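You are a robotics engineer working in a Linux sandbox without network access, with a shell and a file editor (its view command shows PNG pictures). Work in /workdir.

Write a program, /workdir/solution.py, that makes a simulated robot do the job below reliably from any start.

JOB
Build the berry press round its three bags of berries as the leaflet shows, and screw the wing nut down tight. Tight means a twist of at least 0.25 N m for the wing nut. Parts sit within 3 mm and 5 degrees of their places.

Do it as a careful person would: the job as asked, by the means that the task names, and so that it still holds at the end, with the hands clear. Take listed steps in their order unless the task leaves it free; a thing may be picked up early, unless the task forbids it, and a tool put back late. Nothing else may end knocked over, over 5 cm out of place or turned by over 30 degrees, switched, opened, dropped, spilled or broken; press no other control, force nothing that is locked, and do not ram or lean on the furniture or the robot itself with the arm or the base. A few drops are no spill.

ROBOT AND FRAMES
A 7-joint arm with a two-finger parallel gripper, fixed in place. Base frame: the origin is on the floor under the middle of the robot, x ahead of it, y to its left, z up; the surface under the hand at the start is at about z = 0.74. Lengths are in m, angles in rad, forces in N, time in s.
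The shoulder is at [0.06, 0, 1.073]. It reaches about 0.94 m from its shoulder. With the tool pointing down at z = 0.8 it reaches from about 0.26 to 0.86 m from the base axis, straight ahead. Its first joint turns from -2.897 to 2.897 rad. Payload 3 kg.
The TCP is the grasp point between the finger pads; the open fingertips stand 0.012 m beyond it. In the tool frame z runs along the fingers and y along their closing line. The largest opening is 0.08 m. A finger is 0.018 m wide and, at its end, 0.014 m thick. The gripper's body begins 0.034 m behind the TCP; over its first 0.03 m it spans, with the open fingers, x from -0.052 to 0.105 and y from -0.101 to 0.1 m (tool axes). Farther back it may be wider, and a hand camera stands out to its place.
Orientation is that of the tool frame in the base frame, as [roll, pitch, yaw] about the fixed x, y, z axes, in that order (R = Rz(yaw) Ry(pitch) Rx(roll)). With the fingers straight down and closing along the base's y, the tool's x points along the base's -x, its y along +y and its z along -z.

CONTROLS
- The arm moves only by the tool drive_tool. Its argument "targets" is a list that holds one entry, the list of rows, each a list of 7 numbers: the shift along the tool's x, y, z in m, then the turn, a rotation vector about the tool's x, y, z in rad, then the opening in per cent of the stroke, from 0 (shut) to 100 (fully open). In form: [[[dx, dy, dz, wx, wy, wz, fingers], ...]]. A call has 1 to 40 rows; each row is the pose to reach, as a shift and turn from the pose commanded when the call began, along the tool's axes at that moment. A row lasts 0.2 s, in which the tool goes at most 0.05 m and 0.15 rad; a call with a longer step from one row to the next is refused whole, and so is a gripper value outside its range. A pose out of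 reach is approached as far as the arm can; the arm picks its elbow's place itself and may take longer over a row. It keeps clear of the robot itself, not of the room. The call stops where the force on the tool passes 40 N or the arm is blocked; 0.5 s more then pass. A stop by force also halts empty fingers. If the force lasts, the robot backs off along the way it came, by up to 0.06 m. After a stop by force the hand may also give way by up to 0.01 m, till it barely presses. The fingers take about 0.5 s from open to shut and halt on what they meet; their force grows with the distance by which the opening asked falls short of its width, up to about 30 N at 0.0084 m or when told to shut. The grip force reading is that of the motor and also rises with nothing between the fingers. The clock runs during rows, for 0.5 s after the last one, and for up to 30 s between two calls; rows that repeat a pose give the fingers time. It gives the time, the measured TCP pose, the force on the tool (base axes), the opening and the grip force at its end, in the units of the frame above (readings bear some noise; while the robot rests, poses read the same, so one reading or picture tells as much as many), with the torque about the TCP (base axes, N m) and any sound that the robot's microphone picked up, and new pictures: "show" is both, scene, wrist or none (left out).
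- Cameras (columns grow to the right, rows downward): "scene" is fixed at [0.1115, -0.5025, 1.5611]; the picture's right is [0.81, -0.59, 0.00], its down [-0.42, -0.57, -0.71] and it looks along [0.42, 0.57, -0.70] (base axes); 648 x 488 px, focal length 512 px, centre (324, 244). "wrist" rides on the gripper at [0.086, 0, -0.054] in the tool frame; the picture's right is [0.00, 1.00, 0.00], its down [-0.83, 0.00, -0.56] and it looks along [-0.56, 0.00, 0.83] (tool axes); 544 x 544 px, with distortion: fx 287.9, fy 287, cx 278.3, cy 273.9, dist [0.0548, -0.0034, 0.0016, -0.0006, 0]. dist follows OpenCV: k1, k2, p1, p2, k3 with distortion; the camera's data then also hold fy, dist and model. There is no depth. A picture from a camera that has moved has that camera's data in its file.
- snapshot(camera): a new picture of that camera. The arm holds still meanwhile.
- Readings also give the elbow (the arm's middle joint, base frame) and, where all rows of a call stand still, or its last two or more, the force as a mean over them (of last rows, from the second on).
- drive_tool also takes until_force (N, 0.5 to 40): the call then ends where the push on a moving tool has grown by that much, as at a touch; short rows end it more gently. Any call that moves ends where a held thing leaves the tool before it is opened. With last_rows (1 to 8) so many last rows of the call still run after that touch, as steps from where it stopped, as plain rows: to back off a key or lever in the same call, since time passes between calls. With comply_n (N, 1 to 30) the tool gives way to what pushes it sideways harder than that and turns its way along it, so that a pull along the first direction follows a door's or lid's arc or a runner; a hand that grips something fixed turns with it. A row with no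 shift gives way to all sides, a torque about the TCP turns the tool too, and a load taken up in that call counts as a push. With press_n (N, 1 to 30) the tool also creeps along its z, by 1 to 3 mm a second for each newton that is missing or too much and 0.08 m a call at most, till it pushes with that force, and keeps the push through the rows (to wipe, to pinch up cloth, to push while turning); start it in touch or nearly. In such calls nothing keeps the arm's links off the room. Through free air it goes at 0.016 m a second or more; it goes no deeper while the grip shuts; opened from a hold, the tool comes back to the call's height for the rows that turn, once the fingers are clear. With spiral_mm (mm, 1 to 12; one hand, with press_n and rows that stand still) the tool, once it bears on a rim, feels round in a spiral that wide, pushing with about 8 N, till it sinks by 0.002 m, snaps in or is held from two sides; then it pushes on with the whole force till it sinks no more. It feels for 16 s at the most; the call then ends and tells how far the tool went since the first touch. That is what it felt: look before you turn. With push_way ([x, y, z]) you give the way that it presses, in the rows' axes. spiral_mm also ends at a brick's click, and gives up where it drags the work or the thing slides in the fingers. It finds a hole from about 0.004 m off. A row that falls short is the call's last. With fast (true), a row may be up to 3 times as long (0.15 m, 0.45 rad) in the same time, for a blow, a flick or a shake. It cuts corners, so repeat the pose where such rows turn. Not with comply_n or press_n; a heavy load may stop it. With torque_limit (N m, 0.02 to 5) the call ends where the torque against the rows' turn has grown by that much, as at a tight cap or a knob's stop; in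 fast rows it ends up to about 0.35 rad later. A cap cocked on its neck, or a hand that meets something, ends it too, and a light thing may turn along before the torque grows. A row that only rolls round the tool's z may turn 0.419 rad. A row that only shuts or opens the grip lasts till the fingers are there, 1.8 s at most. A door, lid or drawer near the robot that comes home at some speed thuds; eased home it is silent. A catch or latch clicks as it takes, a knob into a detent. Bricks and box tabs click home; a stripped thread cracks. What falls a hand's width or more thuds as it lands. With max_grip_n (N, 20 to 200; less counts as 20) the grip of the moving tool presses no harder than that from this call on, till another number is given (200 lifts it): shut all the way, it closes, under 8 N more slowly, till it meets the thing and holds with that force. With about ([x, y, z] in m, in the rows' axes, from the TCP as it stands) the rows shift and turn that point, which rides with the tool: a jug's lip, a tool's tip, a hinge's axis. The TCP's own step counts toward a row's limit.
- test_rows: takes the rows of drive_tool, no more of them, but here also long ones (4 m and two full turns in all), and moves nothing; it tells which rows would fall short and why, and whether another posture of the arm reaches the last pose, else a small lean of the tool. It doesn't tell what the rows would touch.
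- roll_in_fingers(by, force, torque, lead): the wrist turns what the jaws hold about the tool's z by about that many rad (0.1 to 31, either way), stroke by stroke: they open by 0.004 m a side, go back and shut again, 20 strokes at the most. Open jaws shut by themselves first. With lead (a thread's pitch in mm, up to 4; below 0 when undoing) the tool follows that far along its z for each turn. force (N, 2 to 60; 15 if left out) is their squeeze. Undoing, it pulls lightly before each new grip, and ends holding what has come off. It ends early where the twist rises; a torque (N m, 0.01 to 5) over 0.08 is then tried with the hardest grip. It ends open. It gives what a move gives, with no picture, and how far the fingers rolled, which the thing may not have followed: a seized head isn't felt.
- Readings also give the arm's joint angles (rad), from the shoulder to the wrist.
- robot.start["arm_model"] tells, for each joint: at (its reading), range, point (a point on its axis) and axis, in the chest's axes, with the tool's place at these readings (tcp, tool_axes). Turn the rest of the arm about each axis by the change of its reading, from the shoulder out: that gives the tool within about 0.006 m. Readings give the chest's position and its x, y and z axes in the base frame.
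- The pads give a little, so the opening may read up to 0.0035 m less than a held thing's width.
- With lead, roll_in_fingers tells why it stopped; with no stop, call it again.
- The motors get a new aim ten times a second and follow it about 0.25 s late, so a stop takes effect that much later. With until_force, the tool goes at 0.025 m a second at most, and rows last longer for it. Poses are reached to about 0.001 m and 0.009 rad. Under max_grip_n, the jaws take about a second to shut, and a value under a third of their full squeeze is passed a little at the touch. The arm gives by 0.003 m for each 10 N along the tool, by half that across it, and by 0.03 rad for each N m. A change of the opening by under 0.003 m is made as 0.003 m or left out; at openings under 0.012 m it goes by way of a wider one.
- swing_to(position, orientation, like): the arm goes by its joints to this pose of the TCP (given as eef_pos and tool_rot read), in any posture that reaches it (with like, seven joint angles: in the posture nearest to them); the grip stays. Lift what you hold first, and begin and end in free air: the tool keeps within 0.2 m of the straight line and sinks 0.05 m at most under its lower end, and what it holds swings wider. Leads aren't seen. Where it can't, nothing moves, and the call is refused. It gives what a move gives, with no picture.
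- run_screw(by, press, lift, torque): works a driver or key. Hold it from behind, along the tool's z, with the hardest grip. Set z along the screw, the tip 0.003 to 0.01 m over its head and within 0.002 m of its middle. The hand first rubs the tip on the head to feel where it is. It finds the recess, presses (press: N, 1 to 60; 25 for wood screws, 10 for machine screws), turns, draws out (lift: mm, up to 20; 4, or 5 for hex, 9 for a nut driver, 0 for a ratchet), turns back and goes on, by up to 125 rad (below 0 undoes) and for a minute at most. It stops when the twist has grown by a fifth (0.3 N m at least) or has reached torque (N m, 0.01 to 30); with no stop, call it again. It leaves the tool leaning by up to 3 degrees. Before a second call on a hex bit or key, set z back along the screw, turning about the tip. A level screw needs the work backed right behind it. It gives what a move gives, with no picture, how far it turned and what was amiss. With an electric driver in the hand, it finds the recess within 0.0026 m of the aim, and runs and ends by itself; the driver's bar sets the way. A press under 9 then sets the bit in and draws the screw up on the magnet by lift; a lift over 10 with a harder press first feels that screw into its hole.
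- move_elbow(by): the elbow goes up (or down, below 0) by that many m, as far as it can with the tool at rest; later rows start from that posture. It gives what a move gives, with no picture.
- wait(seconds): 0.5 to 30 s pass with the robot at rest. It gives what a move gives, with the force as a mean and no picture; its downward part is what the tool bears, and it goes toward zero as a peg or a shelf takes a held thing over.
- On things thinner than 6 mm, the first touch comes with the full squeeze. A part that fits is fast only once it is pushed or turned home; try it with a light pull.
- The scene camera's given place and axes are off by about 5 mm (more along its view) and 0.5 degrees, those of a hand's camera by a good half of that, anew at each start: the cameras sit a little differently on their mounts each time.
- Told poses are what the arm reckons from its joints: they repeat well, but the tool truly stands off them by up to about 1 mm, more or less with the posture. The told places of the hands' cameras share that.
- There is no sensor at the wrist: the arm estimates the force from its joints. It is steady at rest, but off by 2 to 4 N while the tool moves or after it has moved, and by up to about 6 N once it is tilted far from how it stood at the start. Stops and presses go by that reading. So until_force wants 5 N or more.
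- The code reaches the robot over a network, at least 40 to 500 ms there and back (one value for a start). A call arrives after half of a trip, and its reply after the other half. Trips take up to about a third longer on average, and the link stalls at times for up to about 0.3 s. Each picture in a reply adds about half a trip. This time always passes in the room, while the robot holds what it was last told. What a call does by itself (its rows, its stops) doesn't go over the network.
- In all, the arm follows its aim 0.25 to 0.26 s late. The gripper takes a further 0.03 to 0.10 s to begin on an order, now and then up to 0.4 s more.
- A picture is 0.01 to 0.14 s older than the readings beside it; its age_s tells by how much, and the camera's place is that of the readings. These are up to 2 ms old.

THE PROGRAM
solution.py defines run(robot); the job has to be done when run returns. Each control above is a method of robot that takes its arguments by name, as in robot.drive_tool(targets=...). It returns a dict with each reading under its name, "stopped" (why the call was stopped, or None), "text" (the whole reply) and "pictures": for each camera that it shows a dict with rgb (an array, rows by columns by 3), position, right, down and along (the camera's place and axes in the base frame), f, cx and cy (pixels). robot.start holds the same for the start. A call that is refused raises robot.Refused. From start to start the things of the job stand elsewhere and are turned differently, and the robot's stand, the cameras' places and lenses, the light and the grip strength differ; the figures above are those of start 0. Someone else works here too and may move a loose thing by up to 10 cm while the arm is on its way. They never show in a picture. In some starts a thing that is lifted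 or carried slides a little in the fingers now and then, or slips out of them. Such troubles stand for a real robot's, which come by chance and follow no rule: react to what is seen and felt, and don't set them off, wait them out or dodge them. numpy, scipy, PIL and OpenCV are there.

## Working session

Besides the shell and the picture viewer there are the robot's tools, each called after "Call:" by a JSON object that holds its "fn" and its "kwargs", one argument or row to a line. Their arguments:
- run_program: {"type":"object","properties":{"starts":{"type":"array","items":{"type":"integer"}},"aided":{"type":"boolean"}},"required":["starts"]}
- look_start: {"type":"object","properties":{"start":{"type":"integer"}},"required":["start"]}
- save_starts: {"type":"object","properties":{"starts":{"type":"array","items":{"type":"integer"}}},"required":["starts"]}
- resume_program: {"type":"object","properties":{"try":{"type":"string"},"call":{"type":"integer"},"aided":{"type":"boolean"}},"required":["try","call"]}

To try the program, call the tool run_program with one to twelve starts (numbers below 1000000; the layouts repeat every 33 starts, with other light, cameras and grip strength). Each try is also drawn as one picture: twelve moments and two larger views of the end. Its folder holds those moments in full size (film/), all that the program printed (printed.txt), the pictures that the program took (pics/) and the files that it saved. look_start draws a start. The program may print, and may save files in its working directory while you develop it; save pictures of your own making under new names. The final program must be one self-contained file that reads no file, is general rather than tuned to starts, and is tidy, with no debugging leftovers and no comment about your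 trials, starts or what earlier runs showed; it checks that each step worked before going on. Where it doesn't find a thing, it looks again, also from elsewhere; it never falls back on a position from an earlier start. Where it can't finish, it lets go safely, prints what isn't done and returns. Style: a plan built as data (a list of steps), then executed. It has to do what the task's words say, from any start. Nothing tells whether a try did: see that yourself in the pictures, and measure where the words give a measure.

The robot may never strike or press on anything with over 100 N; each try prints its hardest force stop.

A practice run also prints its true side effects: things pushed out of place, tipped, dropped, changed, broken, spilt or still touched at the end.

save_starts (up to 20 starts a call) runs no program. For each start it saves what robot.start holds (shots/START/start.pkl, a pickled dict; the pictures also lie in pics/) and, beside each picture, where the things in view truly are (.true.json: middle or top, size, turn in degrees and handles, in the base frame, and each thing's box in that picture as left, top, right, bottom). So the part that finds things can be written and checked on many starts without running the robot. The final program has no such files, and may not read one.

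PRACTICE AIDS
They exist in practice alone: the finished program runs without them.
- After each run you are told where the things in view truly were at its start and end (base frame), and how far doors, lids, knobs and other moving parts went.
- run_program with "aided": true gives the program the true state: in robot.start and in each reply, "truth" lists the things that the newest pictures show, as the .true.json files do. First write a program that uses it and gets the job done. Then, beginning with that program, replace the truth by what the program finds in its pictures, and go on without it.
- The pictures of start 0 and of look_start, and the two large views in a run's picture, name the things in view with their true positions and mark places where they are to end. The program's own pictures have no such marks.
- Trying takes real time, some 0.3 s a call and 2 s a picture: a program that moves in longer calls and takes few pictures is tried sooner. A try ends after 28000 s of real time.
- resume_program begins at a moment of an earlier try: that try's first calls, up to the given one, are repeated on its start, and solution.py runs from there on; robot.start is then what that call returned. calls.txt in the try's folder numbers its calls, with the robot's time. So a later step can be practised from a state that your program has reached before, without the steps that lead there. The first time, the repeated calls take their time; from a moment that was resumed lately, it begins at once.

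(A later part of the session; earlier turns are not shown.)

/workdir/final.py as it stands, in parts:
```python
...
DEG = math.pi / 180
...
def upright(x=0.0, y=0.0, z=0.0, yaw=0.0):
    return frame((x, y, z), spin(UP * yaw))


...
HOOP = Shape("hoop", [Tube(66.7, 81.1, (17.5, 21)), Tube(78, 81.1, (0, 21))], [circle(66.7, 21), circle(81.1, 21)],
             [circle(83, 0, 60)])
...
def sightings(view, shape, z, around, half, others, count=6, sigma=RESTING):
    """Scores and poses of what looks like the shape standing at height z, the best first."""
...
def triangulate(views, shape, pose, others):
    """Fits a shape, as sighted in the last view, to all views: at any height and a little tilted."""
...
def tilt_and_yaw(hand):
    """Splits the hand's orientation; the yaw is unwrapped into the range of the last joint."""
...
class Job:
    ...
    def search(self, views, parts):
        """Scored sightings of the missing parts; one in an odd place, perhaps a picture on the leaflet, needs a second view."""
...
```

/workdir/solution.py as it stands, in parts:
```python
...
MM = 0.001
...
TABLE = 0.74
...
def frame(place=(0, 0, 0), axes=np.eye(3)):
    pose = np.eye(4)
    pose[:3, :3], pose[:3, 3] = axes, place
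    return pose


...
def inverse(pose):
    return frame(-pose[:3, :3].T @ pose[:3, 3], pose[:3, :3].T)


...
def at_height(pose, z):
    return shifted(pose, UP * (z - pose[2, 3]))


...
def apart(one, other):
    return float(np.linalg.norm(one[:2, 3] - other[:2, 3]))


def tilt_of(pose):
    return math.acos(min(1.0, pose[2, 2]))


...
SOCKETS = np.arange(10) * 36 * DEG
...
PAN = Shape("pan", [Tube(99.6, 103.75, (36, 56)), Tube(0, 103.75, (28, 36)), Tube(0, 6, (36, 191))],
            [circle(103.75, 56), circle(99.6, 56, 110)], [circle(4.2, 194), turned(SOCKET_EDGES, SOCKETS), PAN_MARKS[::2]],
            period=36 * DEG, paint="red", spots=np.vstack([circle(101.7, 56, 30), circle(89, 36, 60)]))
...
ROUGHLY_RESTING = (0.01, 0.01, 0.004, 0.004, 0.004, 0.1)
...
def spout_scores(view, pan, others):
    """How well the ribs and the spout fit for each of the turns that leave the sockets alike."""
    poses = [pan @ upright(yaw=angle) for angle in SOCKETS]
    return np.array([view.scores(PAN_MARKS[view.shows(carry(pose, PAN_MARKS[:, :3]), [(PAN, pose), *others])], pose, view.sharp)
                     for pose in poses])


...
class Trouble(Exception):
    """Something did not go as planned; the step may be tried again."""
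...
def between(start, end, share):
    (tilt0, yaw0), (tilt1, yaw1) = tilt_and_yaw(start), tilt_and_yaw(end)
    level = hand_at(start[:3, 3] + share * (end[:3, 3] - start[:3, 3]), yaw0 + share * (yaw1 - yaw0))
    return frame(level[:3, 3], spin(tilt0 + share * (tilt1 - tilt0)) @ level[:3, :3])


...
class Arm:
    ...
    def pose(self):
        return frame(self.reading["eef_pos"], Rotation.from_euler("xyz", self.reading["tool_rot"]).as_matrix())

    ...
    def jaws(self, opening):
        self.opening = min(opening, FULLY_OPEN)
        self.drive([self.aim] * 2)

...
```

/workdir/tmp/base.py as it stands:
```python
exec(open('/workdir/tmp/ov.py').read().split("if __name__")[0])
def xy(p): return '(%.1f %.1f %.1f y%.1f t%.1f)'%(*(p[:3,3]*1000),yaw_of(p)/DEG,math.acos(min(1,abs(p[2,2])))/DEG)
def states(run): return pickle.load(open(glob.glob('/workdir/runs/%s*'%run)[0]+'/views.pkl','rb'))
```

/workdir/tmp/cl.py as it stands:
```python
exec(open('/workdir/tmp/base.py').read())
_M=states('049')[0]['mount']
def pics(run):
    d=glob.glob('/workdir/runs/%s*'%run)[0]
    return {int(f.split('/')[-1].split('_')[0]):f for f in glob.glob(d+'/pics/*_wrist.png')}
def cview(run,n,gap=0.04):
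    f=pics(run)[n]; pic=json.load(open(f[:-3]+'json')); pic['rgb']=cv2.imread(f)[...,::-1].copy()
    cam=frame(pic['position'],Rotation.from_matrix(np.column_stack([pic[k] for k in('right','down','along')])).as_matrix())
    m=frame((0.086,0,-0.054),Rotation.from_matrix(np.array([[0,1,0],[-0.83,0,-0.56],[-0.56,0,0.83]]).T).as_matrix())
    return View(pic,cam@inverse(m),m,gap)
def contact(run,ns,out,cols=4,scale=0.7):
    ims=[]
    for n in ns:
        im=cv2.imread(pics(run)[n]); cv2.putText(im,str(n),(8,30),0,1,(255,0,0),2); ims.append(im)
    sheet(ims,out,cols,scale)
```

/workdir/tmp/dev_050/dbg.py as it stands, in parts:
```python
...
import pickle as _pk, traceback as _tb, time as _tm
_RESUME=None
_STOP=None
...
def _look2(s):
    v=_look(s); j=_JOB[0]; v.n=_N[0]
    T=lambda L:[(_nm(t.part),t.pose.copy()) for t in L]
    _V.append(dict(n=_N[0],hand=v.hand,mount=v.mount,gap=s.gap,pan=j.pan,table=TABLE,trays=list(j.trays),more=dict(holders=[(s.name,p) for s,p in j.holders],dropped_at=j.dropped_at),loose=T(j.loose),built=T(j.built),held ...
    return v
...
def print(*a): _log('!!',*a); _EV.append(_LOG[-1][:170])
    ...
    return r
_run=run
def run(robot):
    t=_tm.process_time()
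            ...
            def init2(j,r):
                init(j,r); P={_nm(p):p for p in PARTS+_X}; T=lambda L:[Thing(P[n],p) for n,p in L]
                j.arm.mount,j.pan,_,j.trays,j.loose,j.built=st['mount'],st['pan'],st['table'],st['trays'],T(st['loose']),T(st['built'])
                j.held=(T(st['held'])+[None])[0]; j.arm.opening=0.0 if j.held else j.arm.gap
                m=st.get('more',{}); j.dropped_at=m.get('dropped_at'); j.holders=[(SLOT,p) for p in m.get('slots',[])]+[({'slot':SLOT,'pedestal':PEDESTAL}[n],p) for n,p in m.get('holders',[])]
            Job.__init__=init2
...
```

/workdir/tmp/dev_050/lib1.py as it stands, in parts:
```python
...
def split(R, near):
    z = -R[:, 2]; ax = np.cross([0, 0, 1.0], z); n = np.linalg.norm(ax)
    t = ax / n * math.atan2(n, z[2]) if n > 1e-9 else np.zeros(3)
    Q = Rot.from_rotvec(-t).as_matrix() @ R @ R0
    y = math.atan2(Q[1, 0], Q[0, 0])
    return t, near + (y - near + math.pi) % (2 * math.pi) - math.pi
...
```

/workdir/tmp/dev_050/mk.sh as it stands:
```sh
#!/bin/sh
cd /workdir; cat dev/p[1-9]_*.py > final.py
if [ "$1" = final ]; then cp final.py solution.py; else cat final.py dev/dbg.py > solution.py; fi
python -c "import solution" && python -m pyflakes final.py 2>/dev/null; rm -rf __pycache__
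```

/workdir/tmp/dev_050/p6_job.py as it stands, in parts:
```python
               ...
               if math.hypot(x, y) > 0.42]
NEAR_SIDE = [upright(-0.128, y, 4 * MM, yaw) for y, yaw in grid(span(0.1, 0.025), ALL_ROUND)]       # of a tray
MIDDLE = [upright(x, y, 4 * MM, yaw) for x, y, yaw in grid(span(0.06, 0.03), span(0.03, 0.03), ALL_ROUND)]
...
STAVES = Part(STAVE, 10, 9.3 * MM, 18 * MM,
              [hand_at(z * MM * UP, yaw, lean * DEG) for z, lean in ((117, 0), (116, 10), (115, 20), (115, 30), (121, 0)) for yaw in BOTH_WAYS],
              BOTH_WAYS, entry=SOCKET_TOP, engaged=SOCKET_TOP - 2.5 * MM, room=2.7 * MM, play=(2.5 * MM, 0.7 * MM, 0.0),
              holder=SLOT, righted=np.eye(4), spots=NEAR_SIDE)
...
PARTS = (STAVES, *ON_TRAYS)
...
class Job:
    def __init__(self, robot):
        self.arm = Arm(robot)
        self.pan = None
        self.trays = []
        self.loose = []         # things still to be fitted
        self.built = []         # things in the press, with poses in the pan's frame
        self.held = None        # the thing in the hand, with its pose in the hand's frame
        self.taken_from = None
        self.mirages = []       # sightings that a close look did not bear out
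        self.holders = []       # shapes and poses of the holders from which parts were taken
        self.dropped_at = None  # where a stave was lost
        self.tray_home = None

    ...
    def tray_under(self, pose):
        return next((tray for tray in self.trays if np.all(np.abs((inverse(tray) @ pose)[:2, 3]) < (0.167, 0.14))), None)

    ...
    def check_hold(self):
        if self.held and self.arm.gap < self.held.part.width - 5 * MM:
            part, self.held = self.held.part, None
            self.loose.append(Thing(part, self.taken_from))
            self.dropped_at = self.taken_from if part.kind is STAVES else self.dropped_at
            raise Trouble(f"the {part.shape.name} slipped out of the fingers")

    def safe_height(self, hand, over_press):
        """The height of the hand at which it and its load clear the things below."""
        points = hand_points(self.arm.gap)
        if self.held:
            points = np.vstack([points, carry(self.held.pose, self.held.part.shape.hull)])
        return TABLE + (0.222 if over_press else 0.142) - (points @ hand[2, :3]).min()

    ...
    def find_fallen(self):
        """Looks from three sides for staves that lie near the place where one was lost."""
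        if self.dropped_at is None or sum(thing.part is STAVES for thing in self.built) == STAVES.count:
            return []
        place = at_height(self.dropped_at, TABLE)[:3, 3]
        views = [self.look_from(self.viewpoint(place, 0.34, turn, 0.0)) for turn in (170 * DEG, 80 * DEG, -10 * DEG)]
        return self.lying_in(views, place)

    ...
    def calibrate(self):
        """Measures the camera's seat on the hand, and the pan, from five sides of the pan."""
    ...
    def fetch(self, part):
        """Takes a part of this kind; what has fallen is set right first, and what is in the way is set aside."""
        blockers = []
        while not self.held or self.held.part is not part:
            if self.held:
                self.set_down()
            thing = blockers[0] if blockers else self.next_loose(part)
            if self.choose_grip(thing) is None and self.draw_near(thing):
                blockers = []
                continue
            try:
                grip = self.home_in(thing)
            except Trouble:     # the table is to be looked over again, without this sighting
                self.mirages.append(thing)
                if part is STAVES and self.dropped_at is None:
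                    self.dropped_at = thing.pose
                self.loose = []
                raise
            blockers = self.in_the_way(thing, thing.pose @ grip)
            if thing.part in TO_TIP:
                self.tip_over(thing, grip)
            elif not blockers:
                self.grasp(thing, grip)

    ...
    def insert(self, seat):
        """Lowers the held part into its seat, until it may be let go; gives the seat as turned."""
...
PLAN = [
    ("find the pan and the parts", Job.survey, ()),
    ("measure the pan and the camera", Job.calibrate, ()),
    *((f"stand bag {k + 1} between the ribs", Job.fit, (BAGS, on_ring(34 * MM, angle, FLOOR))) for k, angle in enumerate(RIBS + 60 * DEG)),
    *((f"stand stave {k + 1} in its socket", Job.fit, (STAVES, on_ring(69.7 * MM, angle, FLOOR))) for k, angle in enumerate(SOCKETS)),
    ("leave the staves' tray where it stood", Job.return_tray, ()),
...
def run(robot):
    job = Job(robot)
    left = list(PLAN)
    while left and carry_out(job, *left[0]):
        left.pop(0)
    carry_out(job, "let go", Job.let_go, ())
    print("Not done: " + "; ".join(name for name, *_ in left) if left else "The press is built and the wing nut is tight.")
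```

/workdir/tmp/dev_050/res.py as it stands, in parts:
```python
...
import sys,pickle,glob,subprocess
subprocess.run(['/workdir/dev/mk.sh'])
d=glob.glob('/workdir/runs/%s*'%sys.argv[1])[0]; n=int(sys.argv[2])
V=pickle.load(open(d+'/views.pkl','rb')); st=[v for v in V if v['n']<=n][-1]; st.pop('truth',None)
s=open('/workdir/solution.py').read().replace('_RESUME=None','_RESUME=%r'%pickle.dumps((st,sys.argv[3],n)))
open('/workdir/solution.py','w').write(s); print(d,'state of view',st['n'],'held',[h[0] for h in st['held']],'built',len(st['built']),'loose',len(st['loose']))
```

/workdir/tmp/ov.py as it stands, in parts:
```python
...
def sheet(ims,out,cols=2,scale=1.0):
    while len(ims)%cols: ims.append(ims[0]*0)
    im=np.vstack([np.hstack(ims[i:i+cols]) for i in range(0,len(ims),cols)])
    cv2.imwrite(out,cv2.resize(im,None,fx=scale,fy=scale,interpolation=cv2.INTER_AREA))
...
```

```bash
cd /workdir && export OMP_NUM_THREADS=1 && python - <<'E'
exec(open('/workdir/tmp/cl.py').read())
R='051_start145'
true=upright(0.649,-0.125,0.744)
for a,b in ((324,326),(335,337),(346,348),(363,365),(373,375),(382,384),(392,394),(401,403)):
    vs=[cview(R,a,0.031),cview(R,b,0.031)]
    s,p=triangulate(vs,HOOP,true,[])
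    print(a,b,'from truth %.2f'%s,xy(p),[('%.2f'%s,xy(p)) for s,p in sightings(vs[1],HOOP,0.744,true[:3,3],0.05,[],2)])
for n in (328,339,357):
    v=cview(R,n,0.08); print(n,[('%.2f'%s,xy(p)) for s,p in sightings(v,HOOP,0.744,v.eye,0.3,[],6)][:3])
contact(R,[317,326,328,337,339,348,357,365],'tmp/o.png',4,0.7)
E
```

```text
324 326 from truth 0.11 (663.6 -122.7 761.3 y0.0 t0.5) [('0.15', '(696.6 -89.5 744.0 y0.0 t0.0)'), ('0.13', '(673.2 -92.5 744.0 y-0.0 t0.0)')]
335 337 from truth 0.05 (663.4 -125.5 761.7 y-0.0 t0.4) [('0.10', '(686.4 -75.9 744.0 y-0.0 t0.0)'), ('0.08', '(689.1 -88.1 744.0 y0.0 t0.0)')]
346 348 from truth 0.06 (664.6 -126.5 762.2 y-0.0 t0.5) [('0.13', '(684.5 -81.9 744.0 y-0.0 t0.0)'), ('0.13', '(697.8 -76.2 744.0 y-0.0 t0.0)')]
363 365 from truth 0.52 (641.4 -111.2 723.3 y-0.0 t3.1) [('0.56', '(646.5 -113.9 744.0 y0.0 t0.0)'), ('0.35', '(651.9 -135.8 744.0 y-0.0 t0.0)')]
373 375 from truth 0.33 (639.2 -129.5 754.8 y0.0 t2.0) [('0.35', '(616.2 -123.7 744.0 y0.0 t0.0)'), ('0.32', '(628.2 -132.4 744.0 y-0.0 t0.0)')]
382 384 from truth 0.48 (643.4 -130.9 749.2 y0.1 t4.9) [('0.48', '(643.0 -133.4 744.0 y-0.0 t0.0)'), ('0.34', '(650.3 -145.9 744.0 y0.0 t0.0)')]
392 394 from truth 0.34 (647.9 -125.0 745.1 y0.0 t1.1) [('0.42', '(631.9 -131.0 744.0 y-0.0 t0.0)'), ('0.34', '(615.5 -113.8 744.0 y0.0 t0.0)')]
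401 403 from truth 0.37 (650.8 -126.3 741.9 y0.0 t1.2) [('0.44', '(634.7 -117.3 744.0 y-0.0 t0.0)'), ('0.30', '(616.1 -115.9 744.0 y0.0 t0.0)')]
328 [('0.74', '(681.5 -36.3 744.0 y0.0 t0.0)'), ('0.47', '(687.5 -51.0 744.0 y0.0 t0.0)'), ('0.45', '(695.7 -40.7 744.0 y-0.0 t0.0)')]
339 [('0.73', '(681.9 -35.7 744.0 y-0.0 t0.0)'), ('0.48', '(686.2 -50.9 744.0 y0.0 t0.0)'), ('0.46', '(695.9 -42.5 744.0 y-0.0 t0.0)')]
357 [('0.80', '(646.0 -111.0 744.0 y-0.0 t0.0)'), ('0.57', '(637.6 -123.9 744.0 y-0.0 t0.0)'), ('0.49', '(631.7 -103.1 744.0 y0.0 t0.0)')]
```

View /workdir/tmp/o.png

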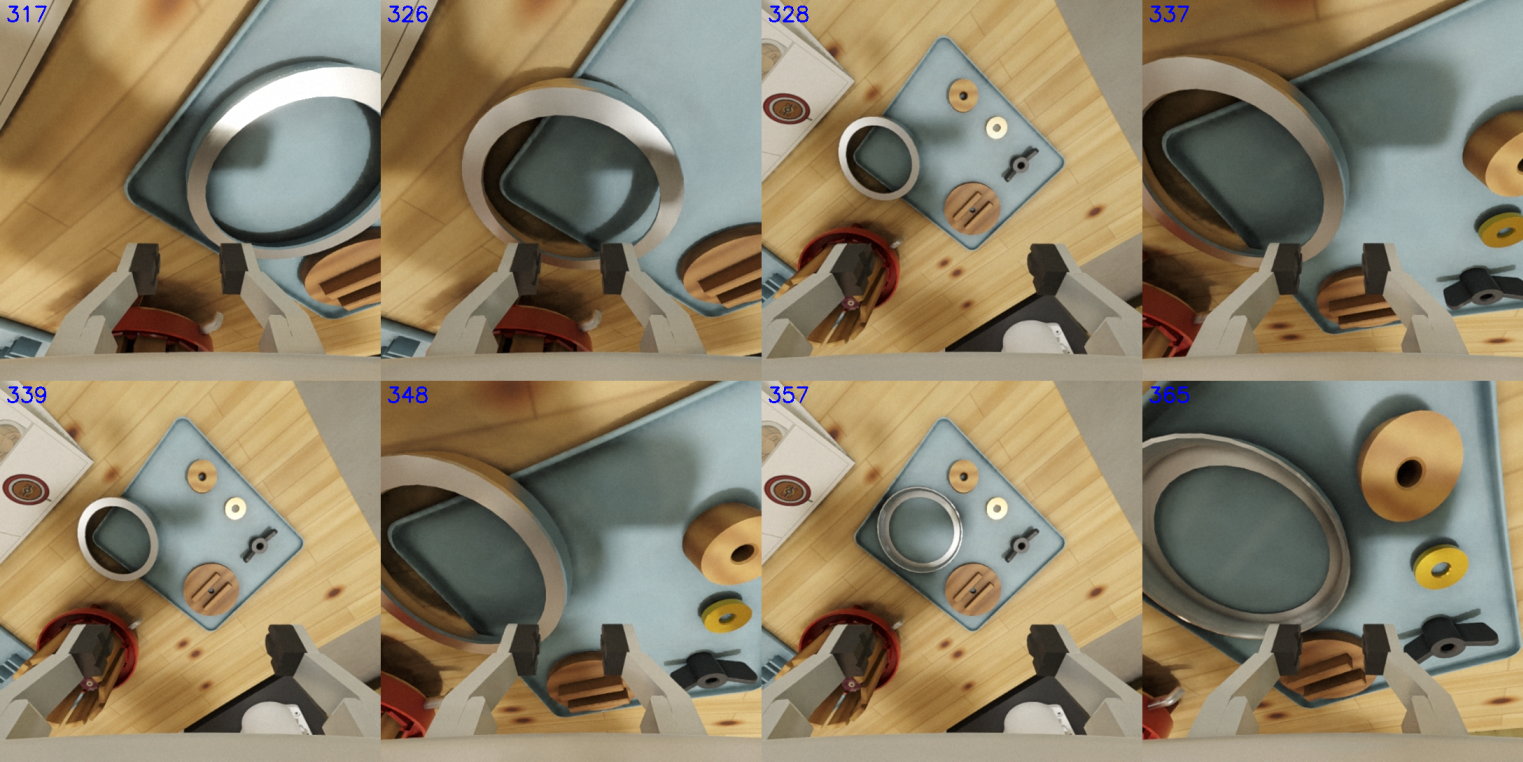

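View /workdir/runs/051_start146/film.png

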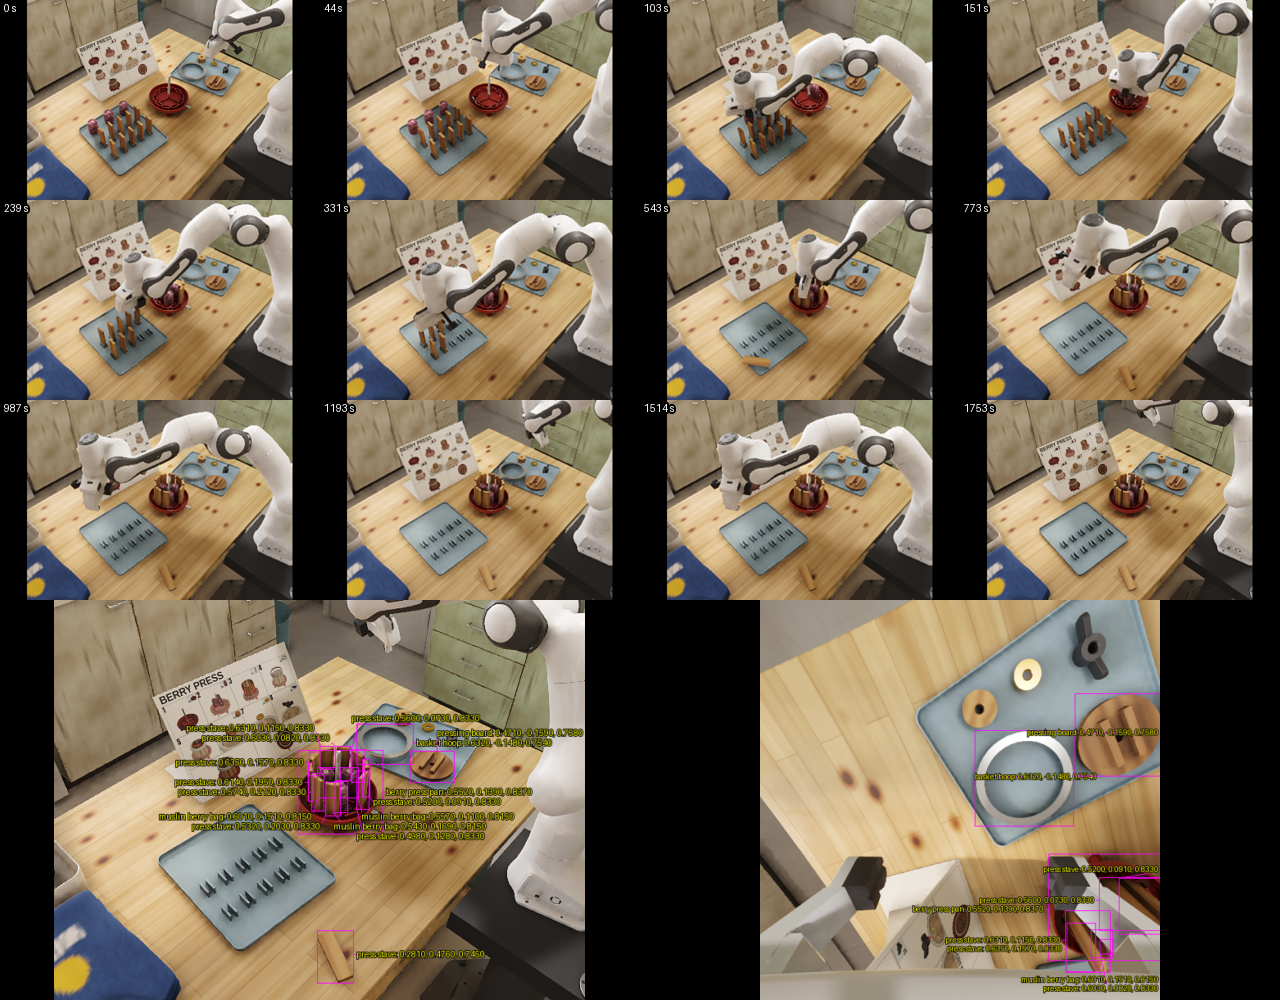

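```bash
cd /workdir && export OMP_NUM_THREADS=1 && python - <<'E'
exec(open('/workdir/tmp/cl.py').read())
def hx(p): return '%.0f,%.0f,%.0f y%.0f t%.0f'%(*(p[:3,3]*1000),tilt_and_yaw(p)[1]/DEG,np.linalg.norm(tilt_and_yaw(p)[0])/DEG)
for R,a,b in (('051_start146',275,420),('051_start138',205,470)):
    print(R,' | '.join('%d %s'%(n,hx(cview(R,n).hand)) for n in sorted(pics(R)) if a<=n<=b))
E
```

```text
051_start146 280 597,455,962 y-5 t0 | 282 601,500,931 y-5 t0 | 284 618,511,1004 y213 t0 | 286 612,482,1005 y123 t0 | 288 583,489,1006 y33 t0 | 291 587,434,1089 y198 t17 | 293 564,138,1090 y173 t17 | 295 577,-154,1090 y141 t17 | 297 601,504,960 y175 t0 | 300 605,549,930 y175 t0 | 306 532,203,1071 y31 t0 | 308 533,203,916 y30 t1 | 313 532,203,984 y30 t1 | 319 492,521,871 y36 t12 | 321 466,557,835 y36 t12 | 328 336,453,904 y155 t90 | 338 297,459,957 y80 t0 | 340 341,452,927 y80 t0 | 342 618,512,1006 y213 t0 | 344 612,484,1006 y123 t0 | 347 584,490,1006 y33 t0 | 350 586,433,1090 y198 t17 | 352 563,138,1089 y173 t17 | 354 576,-154,1090 y141 t17 | 356 530,-198,990 y60 t17 | 358 500,59,989 y90 t17 | 360 471,302,989 y120 t17 | 363 456,540,988 y139 t17 | 365 711,374,968 y128 t23 | 367 680,305,990 y111 t17 | 369 700,59,990 y90 t17 | 371 721,-194,990 y69 t17 | 374 618,511,1004 y213 t0 | 376 612,483,1005 y123 t0 | 378 584,489,1005 y33 t0 | 381 586,434,1089 y198 t17 | 383 564,137,1089 y173 t17 | 385 576,-154,1090 y141 t17 | 387 530,-198,990 y60 t17 | 389 501,60,990 y90 t17 | 391 471,302,989 y120 t17 | 393 456,539,990 y138 t17 | 395 712,374,969 y128 t23 | 398 679,305,989 y111 t17 | 400 700,60,989 y90 t17 | 402 722,-195,990 y69 t17 | 405 618,510,1004 y213 t0 | 407 612,483,1005 y123 t0 | 409 584,489,1005 y33 t0 | 411 586,433,1089 y198 t17 | 414 564,137,1090 y173 t17 | 416 576,-154,1090 y141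 t17 | 418 530,-198,990 y60 t17 | 420 501,60,990 y90 t17
051_start138 205 584,195,916 y204 t0 | 210 585,195,986 y204 t0 | 212 547,441,961 y181 t0 | 214 547,485,931 y181 t0 | 222 548,441,961 y1 t0 | 224 547,486,931 y1 t0 | 226 565,491,1007 y215 t0 | 228 551,468,1007 y125 t0 | 231 530,480,1007 y35 t0 | 234 584,425,1090 y198 t17 | 236 558,131,1090 y173 t17 | 238 569,-156,1090 y141 t17 | 241 618,298,961 y95 t0 | 243 663,302,931 y95 t0 | 245 565,490,1008 y215 t0 | 247 552,468,1008 y125 t0 | 249 530,481,1007 y35 t0 | 252 584,426,1090 y198 t17 | 254 558,131,1091 y173 t17 | 256 568,-156,1091 y141 t17 | 258 618,308,962 y92 t0 | 260 662,309,931 y92 t0 | 263 564,490,1008 y215 t0 | 265 552,468,1008 y125 t0 | 267 530,481,1008 y35 t0 | 270 584,425,1090 y198 t17 | 272 558,131,1090 y173 t17 | 274 568,-156,1091 y141 t17 | 276 527,-192,991 y61 t17 | 278 495,63,990 y90 t17 | 280 465,302,990 y120 t17 | 285 450,537,991 y139 t17 | 287 714,378,972 y128 t23 | 289 672,308,991 y111 t17 | 291 695,64,990 y90 t17 | 293 719,-189,990 y69 t17 | 296 461,541,961 y-0 t0 | 298 461,586,932 y-0 t0 | 304 618,224,1071 y60 t0 | 306 618,224,919 y60 t0 | 313 618,224,1074 y60 t1 | 315 618,224,913 y60 t11 | 323 618,224,1068 y60 t12 | 325 618,225,913 y59 t10 | 331 619,225,1067 y59 t10 | 333 619,226,913 y59 t9 | 339 619,225,1067 y59 t9 | 341 620,226,913 y59 t7 | 349 618,226,1067 y59 t7 | 351 619,225,914 y58 t7 | 355 618,225,1068 y58 t7 | 357 620,227,913 y59 t5 | 363 619,226,1066 y59 t5 | 365 620,227,914 y58 t2 | 373 620,228,1068 y58 t2 | 375 620,228,914 y58 t4 | 382 621,228,1068 y58 t4 | 384 621,229,915 y58 t6 | 390 620,227,1066 y58 t6 | 392 621,228,915 y58 t9 | 398 620,228,1067 y58 t9 | 400 622,230,915 y58 t10 | 406 621,229,1067 y58 t10 | 408 622,230,915 y57 t10 | 413 621,230,1068 y57 t11 | 415 623,231,916 y57 t12 |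 421 622,231,1068 y57 t12 | 423 621,230,916 y57 t13 | 429 621,230,1069 y57 t13 | 431 621,230,916 y57 t14 | 436 620,230,1069 y57 t14 | 438 621,230,914 y57 t14 | 443 621,229,1069 y57 t14 | 445 622,232,914 y58 t13 | 450 621,231,1068 y58 t13 | 452 622,233,915 y58 t14 | 459 621,232,1069 y58 t14 | 461 623,234,915 y58 t14 | 466 621,233,1068 y58 t14 | 468 622,233,915 y58 t17
```

```bash
cd /workdir && export OMP_NUM_THREADS=1 && python - <<'E'
exec(open('/workdir/tmp/cl.py').read())
ims=[]
for R,ns in (('051_start146',[321,328,338,340]),('051_start138',[210,224,243,298,304,306,315,325])):
    for n in ns:
        im=cv2.imread(pics(R)[n]); cv2.putText(im,R[-3:]+':'+str(n),(8,30),0,1,(255,0,0),2); ims.append(im)
sheet(ims,'tmp/o.png',4,0.72)
E
sed -n '321,340p' runs/051_start146/calls.txt | tr '\n' ';'; sed -n '296,316p' runs/051_start138/calls.txt | tr '\n' ';'
```

```text
321 685.4 s snapshot;322 688.3 s drive_tool;323 688.5 s snapshot;324 691.5 s drive_tool;325 691.6 s snapshot;326 728.3 s drive_tool;327 728.4 s snapshot;328 732.6 s drive_tool;329 732.7 s snapshot;330 736.9 s drive_tool;331 737.0 s snapshot;332 773.2 s drive_tool;333 773.4 s snapshot;334 776.7 s drive_tool;335 776.9 s snapshot;336 780.2 s drive_tool;337 780.4 s snapshot;338 798.0 s drive_tool;339 798.1 s snapshot;340 801.1 s drive_tool;296 861.6 s drive_tool;297 863.4 s drive_tool;298 865.5 s drive_tool;299 867.4 s drive_tool;300 868.7 s drive_tool;301 871.6 s drive_tool;302 872.2 s snapshot;303 875.5 s drive_tool;304 876.0 s snapshot;305 878.2 s drive_tool;306 879.6 s drive_tool;307 882.4 s drive_tool;308 883.0 s snapshot;309 886.2 s drive_tool;310 886.7 s snapshot;311 888.8 s drive_tool;312 890.7 s drive_tool;313 892.6 s drive_tool;314 894.0 s drive_tool;315 897.0 s drive_tool;316 897.5 s snapshot;
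```

View /workdir/tmp/o.png

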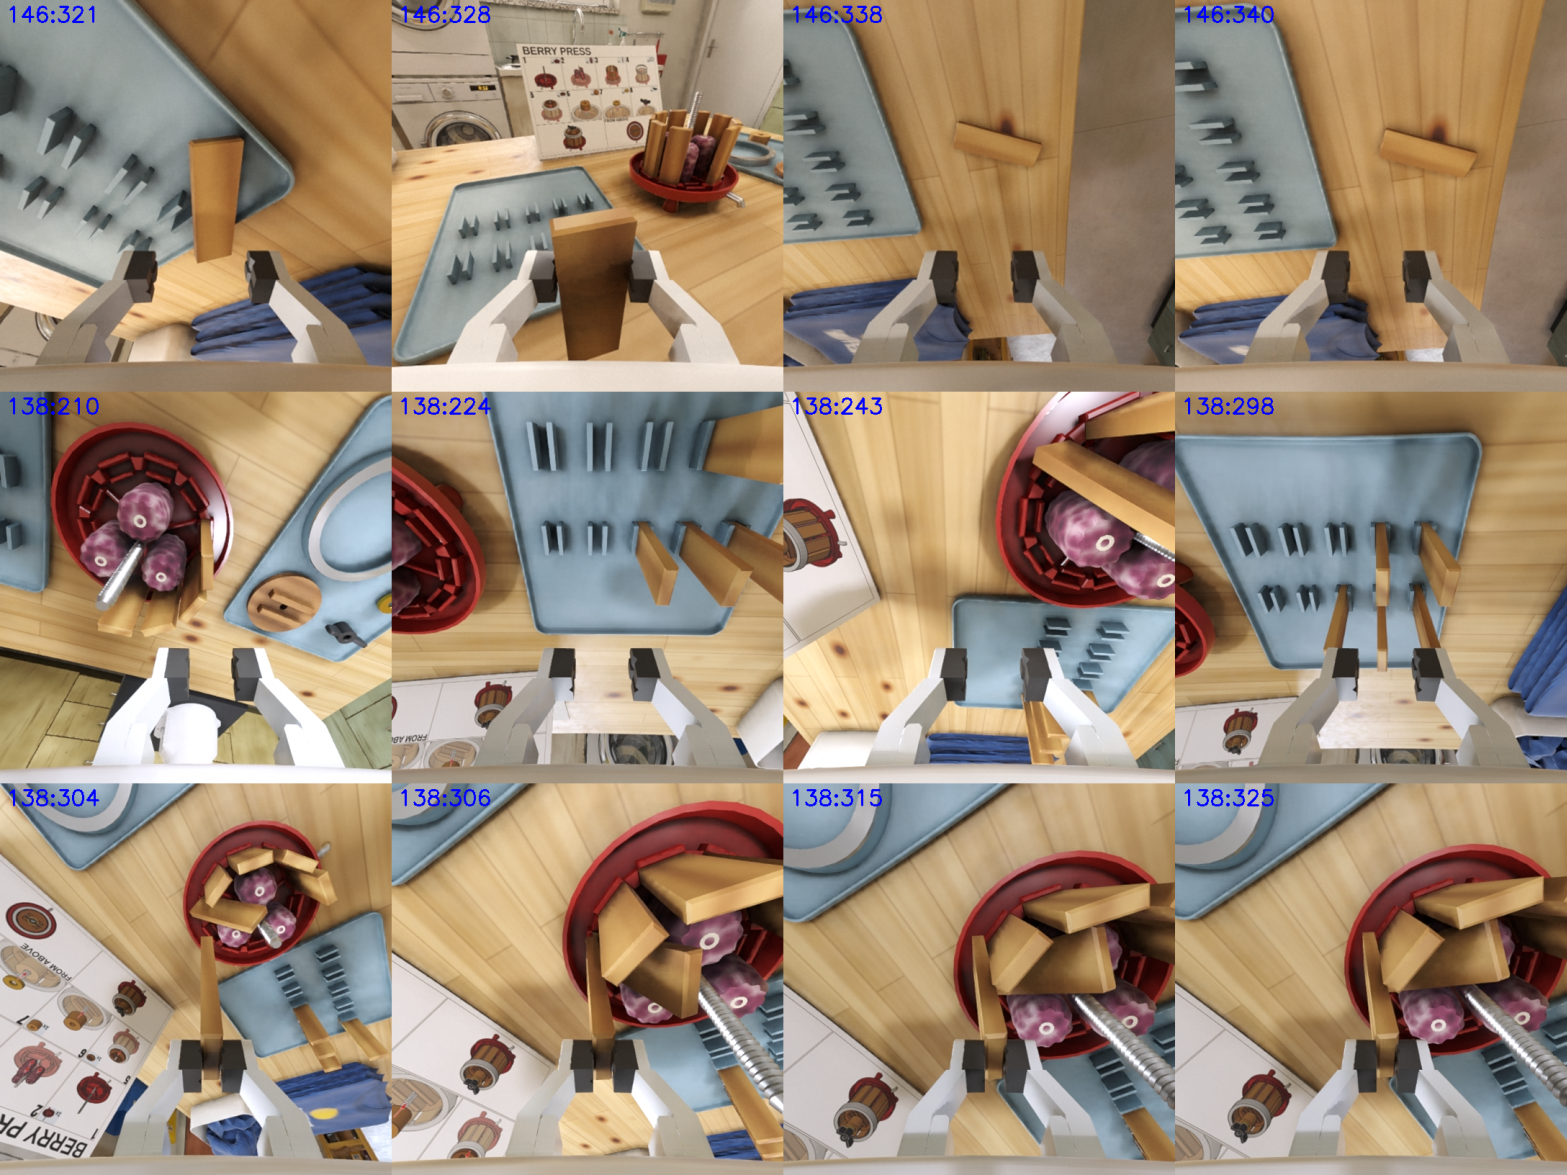

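```bash
cd /workdir && python - <<'E'
import glob,re,numpy as np,collections
rows=[]
for d in sorted(glob.glob('runs/0[234]*_start*')):
    if d.split('/')[1][:3] not in ('027','032','037','040'): continue
    try: L=open(d+'/log.txt').read().split('\n'); A={int(l.split()[0]):l for l in open(d+'/all.txt') if l.strip()}
    except Exception: continue
    for l in L:
        m=re.match(r'\[(\d+) .*!! .*: the (.*) slipped',l)
        if m:
            n=int(m.group(1)); P=lambda k:np.array(eval(re.search(r'-> (\[[^\]]*\])',A[k]).group(1)))
            k=max(j for j in A if j<n and ' n2 last[0.0, 0.0, 0.0, 0.0, 0.0, 0.0, 0.0]' in A[j].replace('-0.0','0.0'))
            rows.append('%s %s +%d calls dt%.1f up%.0f aside%.0f'%(d[5:8]+d[14:],m.group(2),n-k,float(A[n].split()[1])-float(A[k].split()[1]),(P(n)-P(k))[2],np.linalg.norm((P(n)-P(k))[:2])))
print(len(rows)); print('\n'.join(rows))
E
grep -h "slipped" -B1 runs/040_start13[06]/log.txt | cut -c1-330
```

```text
21
02723 washer +2 calls dt2.9 up127 aside0
02725 board +2 calls dt2.5 up137 aside1
02726 bag +2 calls dt2.8 up140 aside1
02726 nut +2 calls dt2.2 up36 aside1
02726 nut +1 calls dt1.7 up25 aside1
02727 stave +1 calls dt1.1 up26 aside1
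02732 bag +2 calls dt2.6 up138 aside0
02732 stave +1 calls dt1.5 up25 aside1
032105 stave +1 calls dt1.5 up25 aside0
037119 stave +1 calls dt1.4 up25 aside0
037120 bag +1 calls dt1.5 up24 aside0
037120 nut +2 calls dt2.9 up132 aside1
037122 stave +2 calls dt3.3 up149 aside19
037123 stave +1 calls dt1.3 up25 aside1
040126 stave +2 calls dt3.1 up132 aside1
040129 stave +1 calls dt1.5 up25 aside0
040130 stave +1 calls dt1.6 up25 aside0
040130 board +2 calls dt3.2 up145 aside12
040130 washer +1 calls dt1.6 up26 aside1
040134 stave +1 calls dt1.4 up25 aside0
040136 nut +2 calls dt2.8 up138 aside0
[208 428s]   stop {} [0.5259, 0.5618, 0.8864] F [2.0, 1.6, -1.6] T [-0.2, 0.2, -0.05] gap 0.0 stopped in row 3: the held thing left the tool; the commanded pose is now the measured one 
[208 429s] !! stand stave 8 in its socket: the stave slipped out of the fingers
--
[300 603s]   stop {} [0.4644, -0.0473, 0.9171] F [2.3, 0.6, -0.9] T [-0.13, 0.27, 0.0] gap 0.0 stopped in row 5: the held thing left the tool; the commanded pose is now the measured one 
[300 605s] !! lay the board on the bags: the board slipped out of the fingers
--
[374 787s]   stop {} [0.5495, -0.2393, 0.7872] F [2.3, 1.0, -0.8] T [-0.24, 0.22, -0.13] gap 0.0 stopped in row 3: the held thing left the tool; the commanded pose is now the measured one 
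[374 789s] !! put the washer on the block: the washer slipped out of the fingers
--
[360 729s]   stop {} [0.4665, -0.2274, 0.9061] F [0.8, 0.4, -1.1] T [-0.13, 0.07, -0.04] gap 0.0 stopped in row 4: the held thing left the tool; the commanded pose is now the measured one 
[360 731s] !! start the wing nut on the spindle: the nut slipped out of the fingers
```

```bash
cd /workdir && export OMP_NUM_THREADS=1 && cat >> tmp/cl.py <<'E'
def calls(run):
    d=glob.glob('/workdir/runs/%s*'%run)[0]
    return [(int(l.split()[0]),float(l.split()[1]),l.split()[3]) for l in open(d+'/calls.txt') if l.strip()]
def call_of(run):
    P=[n for n in sorted(pics(run)) if n>0]; S=[c[0] for c in calls(run) if c[2]=='snapshot']
    assert len(P)==len(S),(len(P),len(S))
    return dict(zip(P,S))
E
python - <<'E'
exec(open('/workdir/tmp/cl.py').read())
for R,a,b in (('051_start138',214,222),('051_start145',317,324),('051_start145',348,357),('051_start146',321,338)):
    m=call_of(R); print(R,a,m[a],b,m[b],[c for c in calls(R) if m[a]<=c[0]<=m[b]])
print(sorted(pics('051_start138'))[:14])
E
ls runs/051_start138/film
```

```text
051_start138 214 178 222 185 [(178, 428.3, 'snapshot'), (179, 431.2, 'drive_tool'), (180, 433.6, 'drive_tool'), (181, 435.3, 'drive_tool'), (182, 437.0, 'drive_tool'), (183, 442.3, 'drive_tool'), (184, 446.2, 'drive_tool'), (185, 446.7, 'snapshot')]
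051_start145 317 275 324 282 [(275, 550.9, 'snapshot'), (276, 553.6, 'drive_tool'), (277, 555.9, 'drive_tool'), (278, 557.4, 'drive_tool'), (279, 558.8, 'drive_tool'), (280, 561.0, 'drive_tool'), (281, 564.1, 'drive_tool'), (282, 564.4, 'snapshot')]
051_start145 348 304 357 312 [(304, 625.6, 'snapshot'), (305, 628.4, 'drive_tool'), (306, 630.7, 'drive_tool'), (307, 632.2, 'drive_tool'), (308, 633.7, 'drive_tool'), (309, 635.4, 'drive_tool'), (310, 640.0, 'drive_tool'), (311, 643.6, 'drive_tool'), (312, 643.9, 'snapshot')]
051_start146 321 279 338 295 [(279, 551.3, 'snapshot'), (280, 553.9, 'drive_tool'), (281, 557.8, 'drive_tool'), (282, 559.0, 'drive_tool'), (283, 560.3, 'drive_tool'), (284, 568.0, 'drive_tool'), (285, 571.3, 'drive_tool'), (286, 571.5, 'snapshot'), (287, 573.3, 'drive_tool'), (288, 575.3, 'drive_tool'), (289, 576.5, 'drive_tool'), (290, 578.8, 'drive_tool'), (291, 582.0, 'drive_tool'), (292, 583.5, 'drive_tool'), (293, 586.7, 'swing_to'), (294, 589.4, 'drive_tool'), (295, 589.6, 'snapshot')]
[0, 3, 5, 8, 11, 14, 17, 19, 22, 25, 35, 38, 40, 43]
00_0s.png
01_65s.png
02_137s.png
03_214s.png
04_338s.png
05_533s.png
06_957s.png
07_1185s.png
08_1458s.png
09_1835s.png
10_2346s.png
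11_2862s.png
```

```bash
cd /workdir && export OMP_NUM_THREADS=1 && cat > dev/res2.py <<'E'
# usage: res2.py run call step_prefix [x y of a lost stave] -> resume from a run of the clean build
import sys,subprocess
subprocess.run(['/workdir/dev/mk.sh'])
exec(open('/workdir/tmp/cl.py').read())
R,call,step=sys.argv[1],int(sys.argv[2]),sys.argv[3]
vs=[cview(R,n,0.08) for n in sorted(pics(R))[1:22]]
i=next(k for k,v in enumerate(vs) if abs(v.hand[2,3]-0.99)<0.004 and tilt_of(v.hand@frame(axes=np.diag([1,-1,-1])))<0.03)
vs=vs[i:i+5]; fs=[sightings(v,PAN,TABLE,vs[0].hand[:3,3],0.15,[],3,ROUGHLY_RESTING)[0][1] for v in vs]
m=vs[0].mount; mount,pan=calibrate(vs,fs,m)
pan=pan@upright(yaw=SOCKETS[np.argmax(sum(spout_scores(v,pan,[]) for v in vs))])
built=[]
for name,action,args in PLAN:
    if name.startswith(step): break
    if action in (Job.fit,Job.start_nut): built.append((args[0].shape.name,args[1]))
st=dict(delta=inverse(m)@mount,pan=pan,table=TABLE,trays=[],loose=[],built=built,held=[],more=dict(leads=[upright(float(sys.argv[4]),float(sys.argv[5]),TABLE)] if len(sys.argv)>4 else []))
s=open('/workdir/solution.py').read().replace('_RESUME=None','_RESUME=%r'%pickle.dumps((st,step,call)))
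open('/workdir/solution.py','w').write(s); print('pan',xy(pan),'built',len(built))
E
python - <<'E'
import sys; sys.path.insert(0,'dev'); from ed import *
sub('dbg.py',
("j.built=st['mount'],","j.built=st['mount'] if 'mount' in st else j.arm.mount@st['delta'],"),
("j.dropped_at=m.get('dropped_at');","j.leads=m.get('leads',[m['dropped_at']] if m.get('dropped_at') is not None else []);"),
("dropped_at=j.dropped_at","leads=list(j.leads)"),
("_run=run\n","""_DROP=None    # (chance per carry by name, most drops)
_drive=Arm.drive; _D=dict(rng=None,thing=None,left=None,count=0)
def _drive2(s,poses,**o):
    j=_JOB[0]
    if _DROP and j and j.held and not o and s.opening==0.0:
        if _D['rng'] is None: _D['rng']=np.random.default_rng(int(abs(j.pan[0,3])*1e7))
        r=_D['rng']
        if _D['thing'] is not j.held:
            _D['thing']=j.held; _D['left']=None
            if j.held.part in PARTS and _D['count']<_DROP[1] and s.pose[2,3]<0.875 and r.random()<_DROP[0].get(j.held.part.shape.name,0):
                u=r.random(); _D['left']=r.uniform(0.003,0.025) if u<0.25 else r.uniform(0.025,0.135) if u<0.92 else r.uniform(0.135,0.33)
        if _D['left'] is not None:
            at=s.aim
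            for k,p in enumerate(poses):
                d=np.linalg.norm(p[:3,3]-at[:3,3])
                if d>=_D['left']:
                    _drive(s,list(poses[:k])+[between(at,p,_D['left']/d)]); _D['left']=None; _D['count']+=1
                    s.opening=j.held.part.width+0.005; _drive(s,[s.aim]*2); s.jaws(0.0)
                    print('DROP',j.held.part.shape.name,'up %.0f aside %.0f'%((s.pose[2,3]-(j.taken_from@inverse(j.held.pose))[2,3])/MM,apart(s.pose@j.held.pose,j.taken_from)/MM))
                    return _drive(s,poses[k:]) if s.gap>j.held.part.width-5*MM else 'dropped'
                _D['left']-=d; at=p
    return _drive(s,poses,**o)
Arm.drive=_drive2
_run=run
"""))
sub('p6_job.py',
("""        self.dropped_at = None  # where a stave was lost
""","""        self.leads = []         # where fallen staves are looked for, the likeliest place first
"""),
("""            self.dropped_at = self.taken_from if part.kind is STAVES else self.dropped_at
""","""            self.note_loss(part, self.arm.pose)
"""),
("""    def safe_height(self""","""    def note_loss(self, part, place):
        if part.kind is STAVES:
            self.leads = [place] + [lead for lead in self.leads if apart(lead, place) > 0.08]

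    def safe_height(self"""),
("""        if self.dropped_at is None or sum(thing.part is STAVES for thing in self.built) == STAVES.count:
            return []
        place = at_height(self.dropped_at, TABLE)[:3, 3]
""","""        if not self.leads or sum(thing.part is STAVES for thing in self.built) == STAVES.count:
            return []
        place = at_height(self.leads[0], TABLE)[:3, 3]
"""),
("""            self.mirages = []
            raise Trouble(f"no {part""","""            self.mirages = []
            self.leads = self.leads[1:] or [*sorted(self.trays, key=lambda tray: -tray[1, 3])[:1], self.pan, *FOREGROUND]
            raise Trouble(f"no {part"""),
("""                if part is STAVES and self.dropped_at is None:
                    self.dropped_at = thing.pose
""","""                if thing.part is STAVES and (not self.leads or self.tray_under(thing.pose) is None):
                    self.note_loss(part, thing.pose)
"""),
("""NEAR_SIDE = [""","""FOREGROUND = [upright(0.38, y, TABLE) for y in (0.45, 0.15, -0.15)]
NEAR_SIDE = ["""))
E
python dev/res2.py 051_start145 280 'put the hoop' && echo '_STOP="lay the"; ATTEMPTS=4' >> solution.py
```

```text
pan (534.4 172.3 740.0 y-97.1 t0.0) built 13
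```

Call:
{"fn": "resume_program", "kwargs": {
  "try": "051_start145",
  "call": 280
}}

```text
start 145: the program ran to its end; ended at 688 s after 51 calls; force stops 0; side effects: none; picture: runs/052_start145/film.png
truly, at the start (base frame, m): berry press pan middle [0.532, 0.157, 0.837], turned -7.0 degrees; muslin berry bag middle [0.71, 0.545, 0.783], turned -90.0 degrees; muslin berry bag middle [0.71, 0.455, 0.783], turned -90.0 degrees; muslin berry bag middle [0.71, 0.365, 0.783], turned -90.0 degrees; press stave middle [0.53, 0.555, 0.801], turned -90.0 degrees; press stave middle [0.53, 0.505, 0.801], turned -90.0 degrees; press stave middle [0.53, 0.455, 0.801], turned -90.0 degrees; press stave middle [0.53, 0.405, 0.801], turned -90.0 degrees; press stave middle [0.53, 0.355, 0.801], turned -90.0 degrees; press stave middle [0.615, 0.555, 0.801], turned -90.0 degrees; press stave middle [0.615, 0.505, 0.801], turned -90.0 degrees; press stave middle [0.615, 0.455, 0.801], turned -90.0 degrees; press stave middle [0.615, 0.405, 0.801], turned -90.0 degrees; press stave middle [0.615, 0.355, 0.801], turned -90.0 degrees; basket hoop middle [0.632, -0.106, 0.754], turned -80.0 degrees; pressing board middle [0.471, -0.117, 0.758], turned -80.0 degrees
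truly, at the end (base frame, m): berry press pan middle [0.532, 0.157, 0.837], turned -7.0 degrees; muslin berry bag middle [0.561, 0.152, 0.815], turned 54.0 degrees; muslin berry bag middle [0.537, 0.207, 0.815], turned -128.0 degrees; muslin berry bag middle [0.502, 0.16, 0.815], turned -40.0 degrees; press stave middle [0.47, 0.202, 0.833], turned -25.0 degrees; press stave middle [0.543, 0.242, 0.833], turned -97.0 degrees; press stave middle [0.597, 0.143, 0.833], turned -25.0 degrees; press stave middle [0.567, 0.111, 0.833], turned 119.0 degrees; press stave middle [0.525, 0.103, 0.833], turned -97.0 degrees; press stave middle [0.486, 0.121, 0.833], turned -133.0 degrees; press stave middle [0.465, 0.159, 0.833], turned -170.0 degrees; press stave middle [0.5, 0.234, 0.833], turned -61.0 degrees; press stave middle [0.581, 0.223, 0.833], turned -133.0 degrees; press stave middle [0.602, 0.185, 0.833], turned -169.0 degrees; basket hoop middle [0.675, -0.033, 0.762], turned -81.0 degrees; pressing board middle [0.471, -0.117, 0.758], turned -80.0 degrees
[292 591s] !! put the hoop over the staves: the hoop is not where it was seen
[302 620s] !! put the hoop over the staves: the hoop is not where it was seen
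[319 663s] !! put the hoop over the staves: the fingers missed the hoop
[330 685s] !! put the hoop over the staves: the fingers missed the hoop
[331 688s] !! Not done: put the hoop over the staves
cpu 28
```

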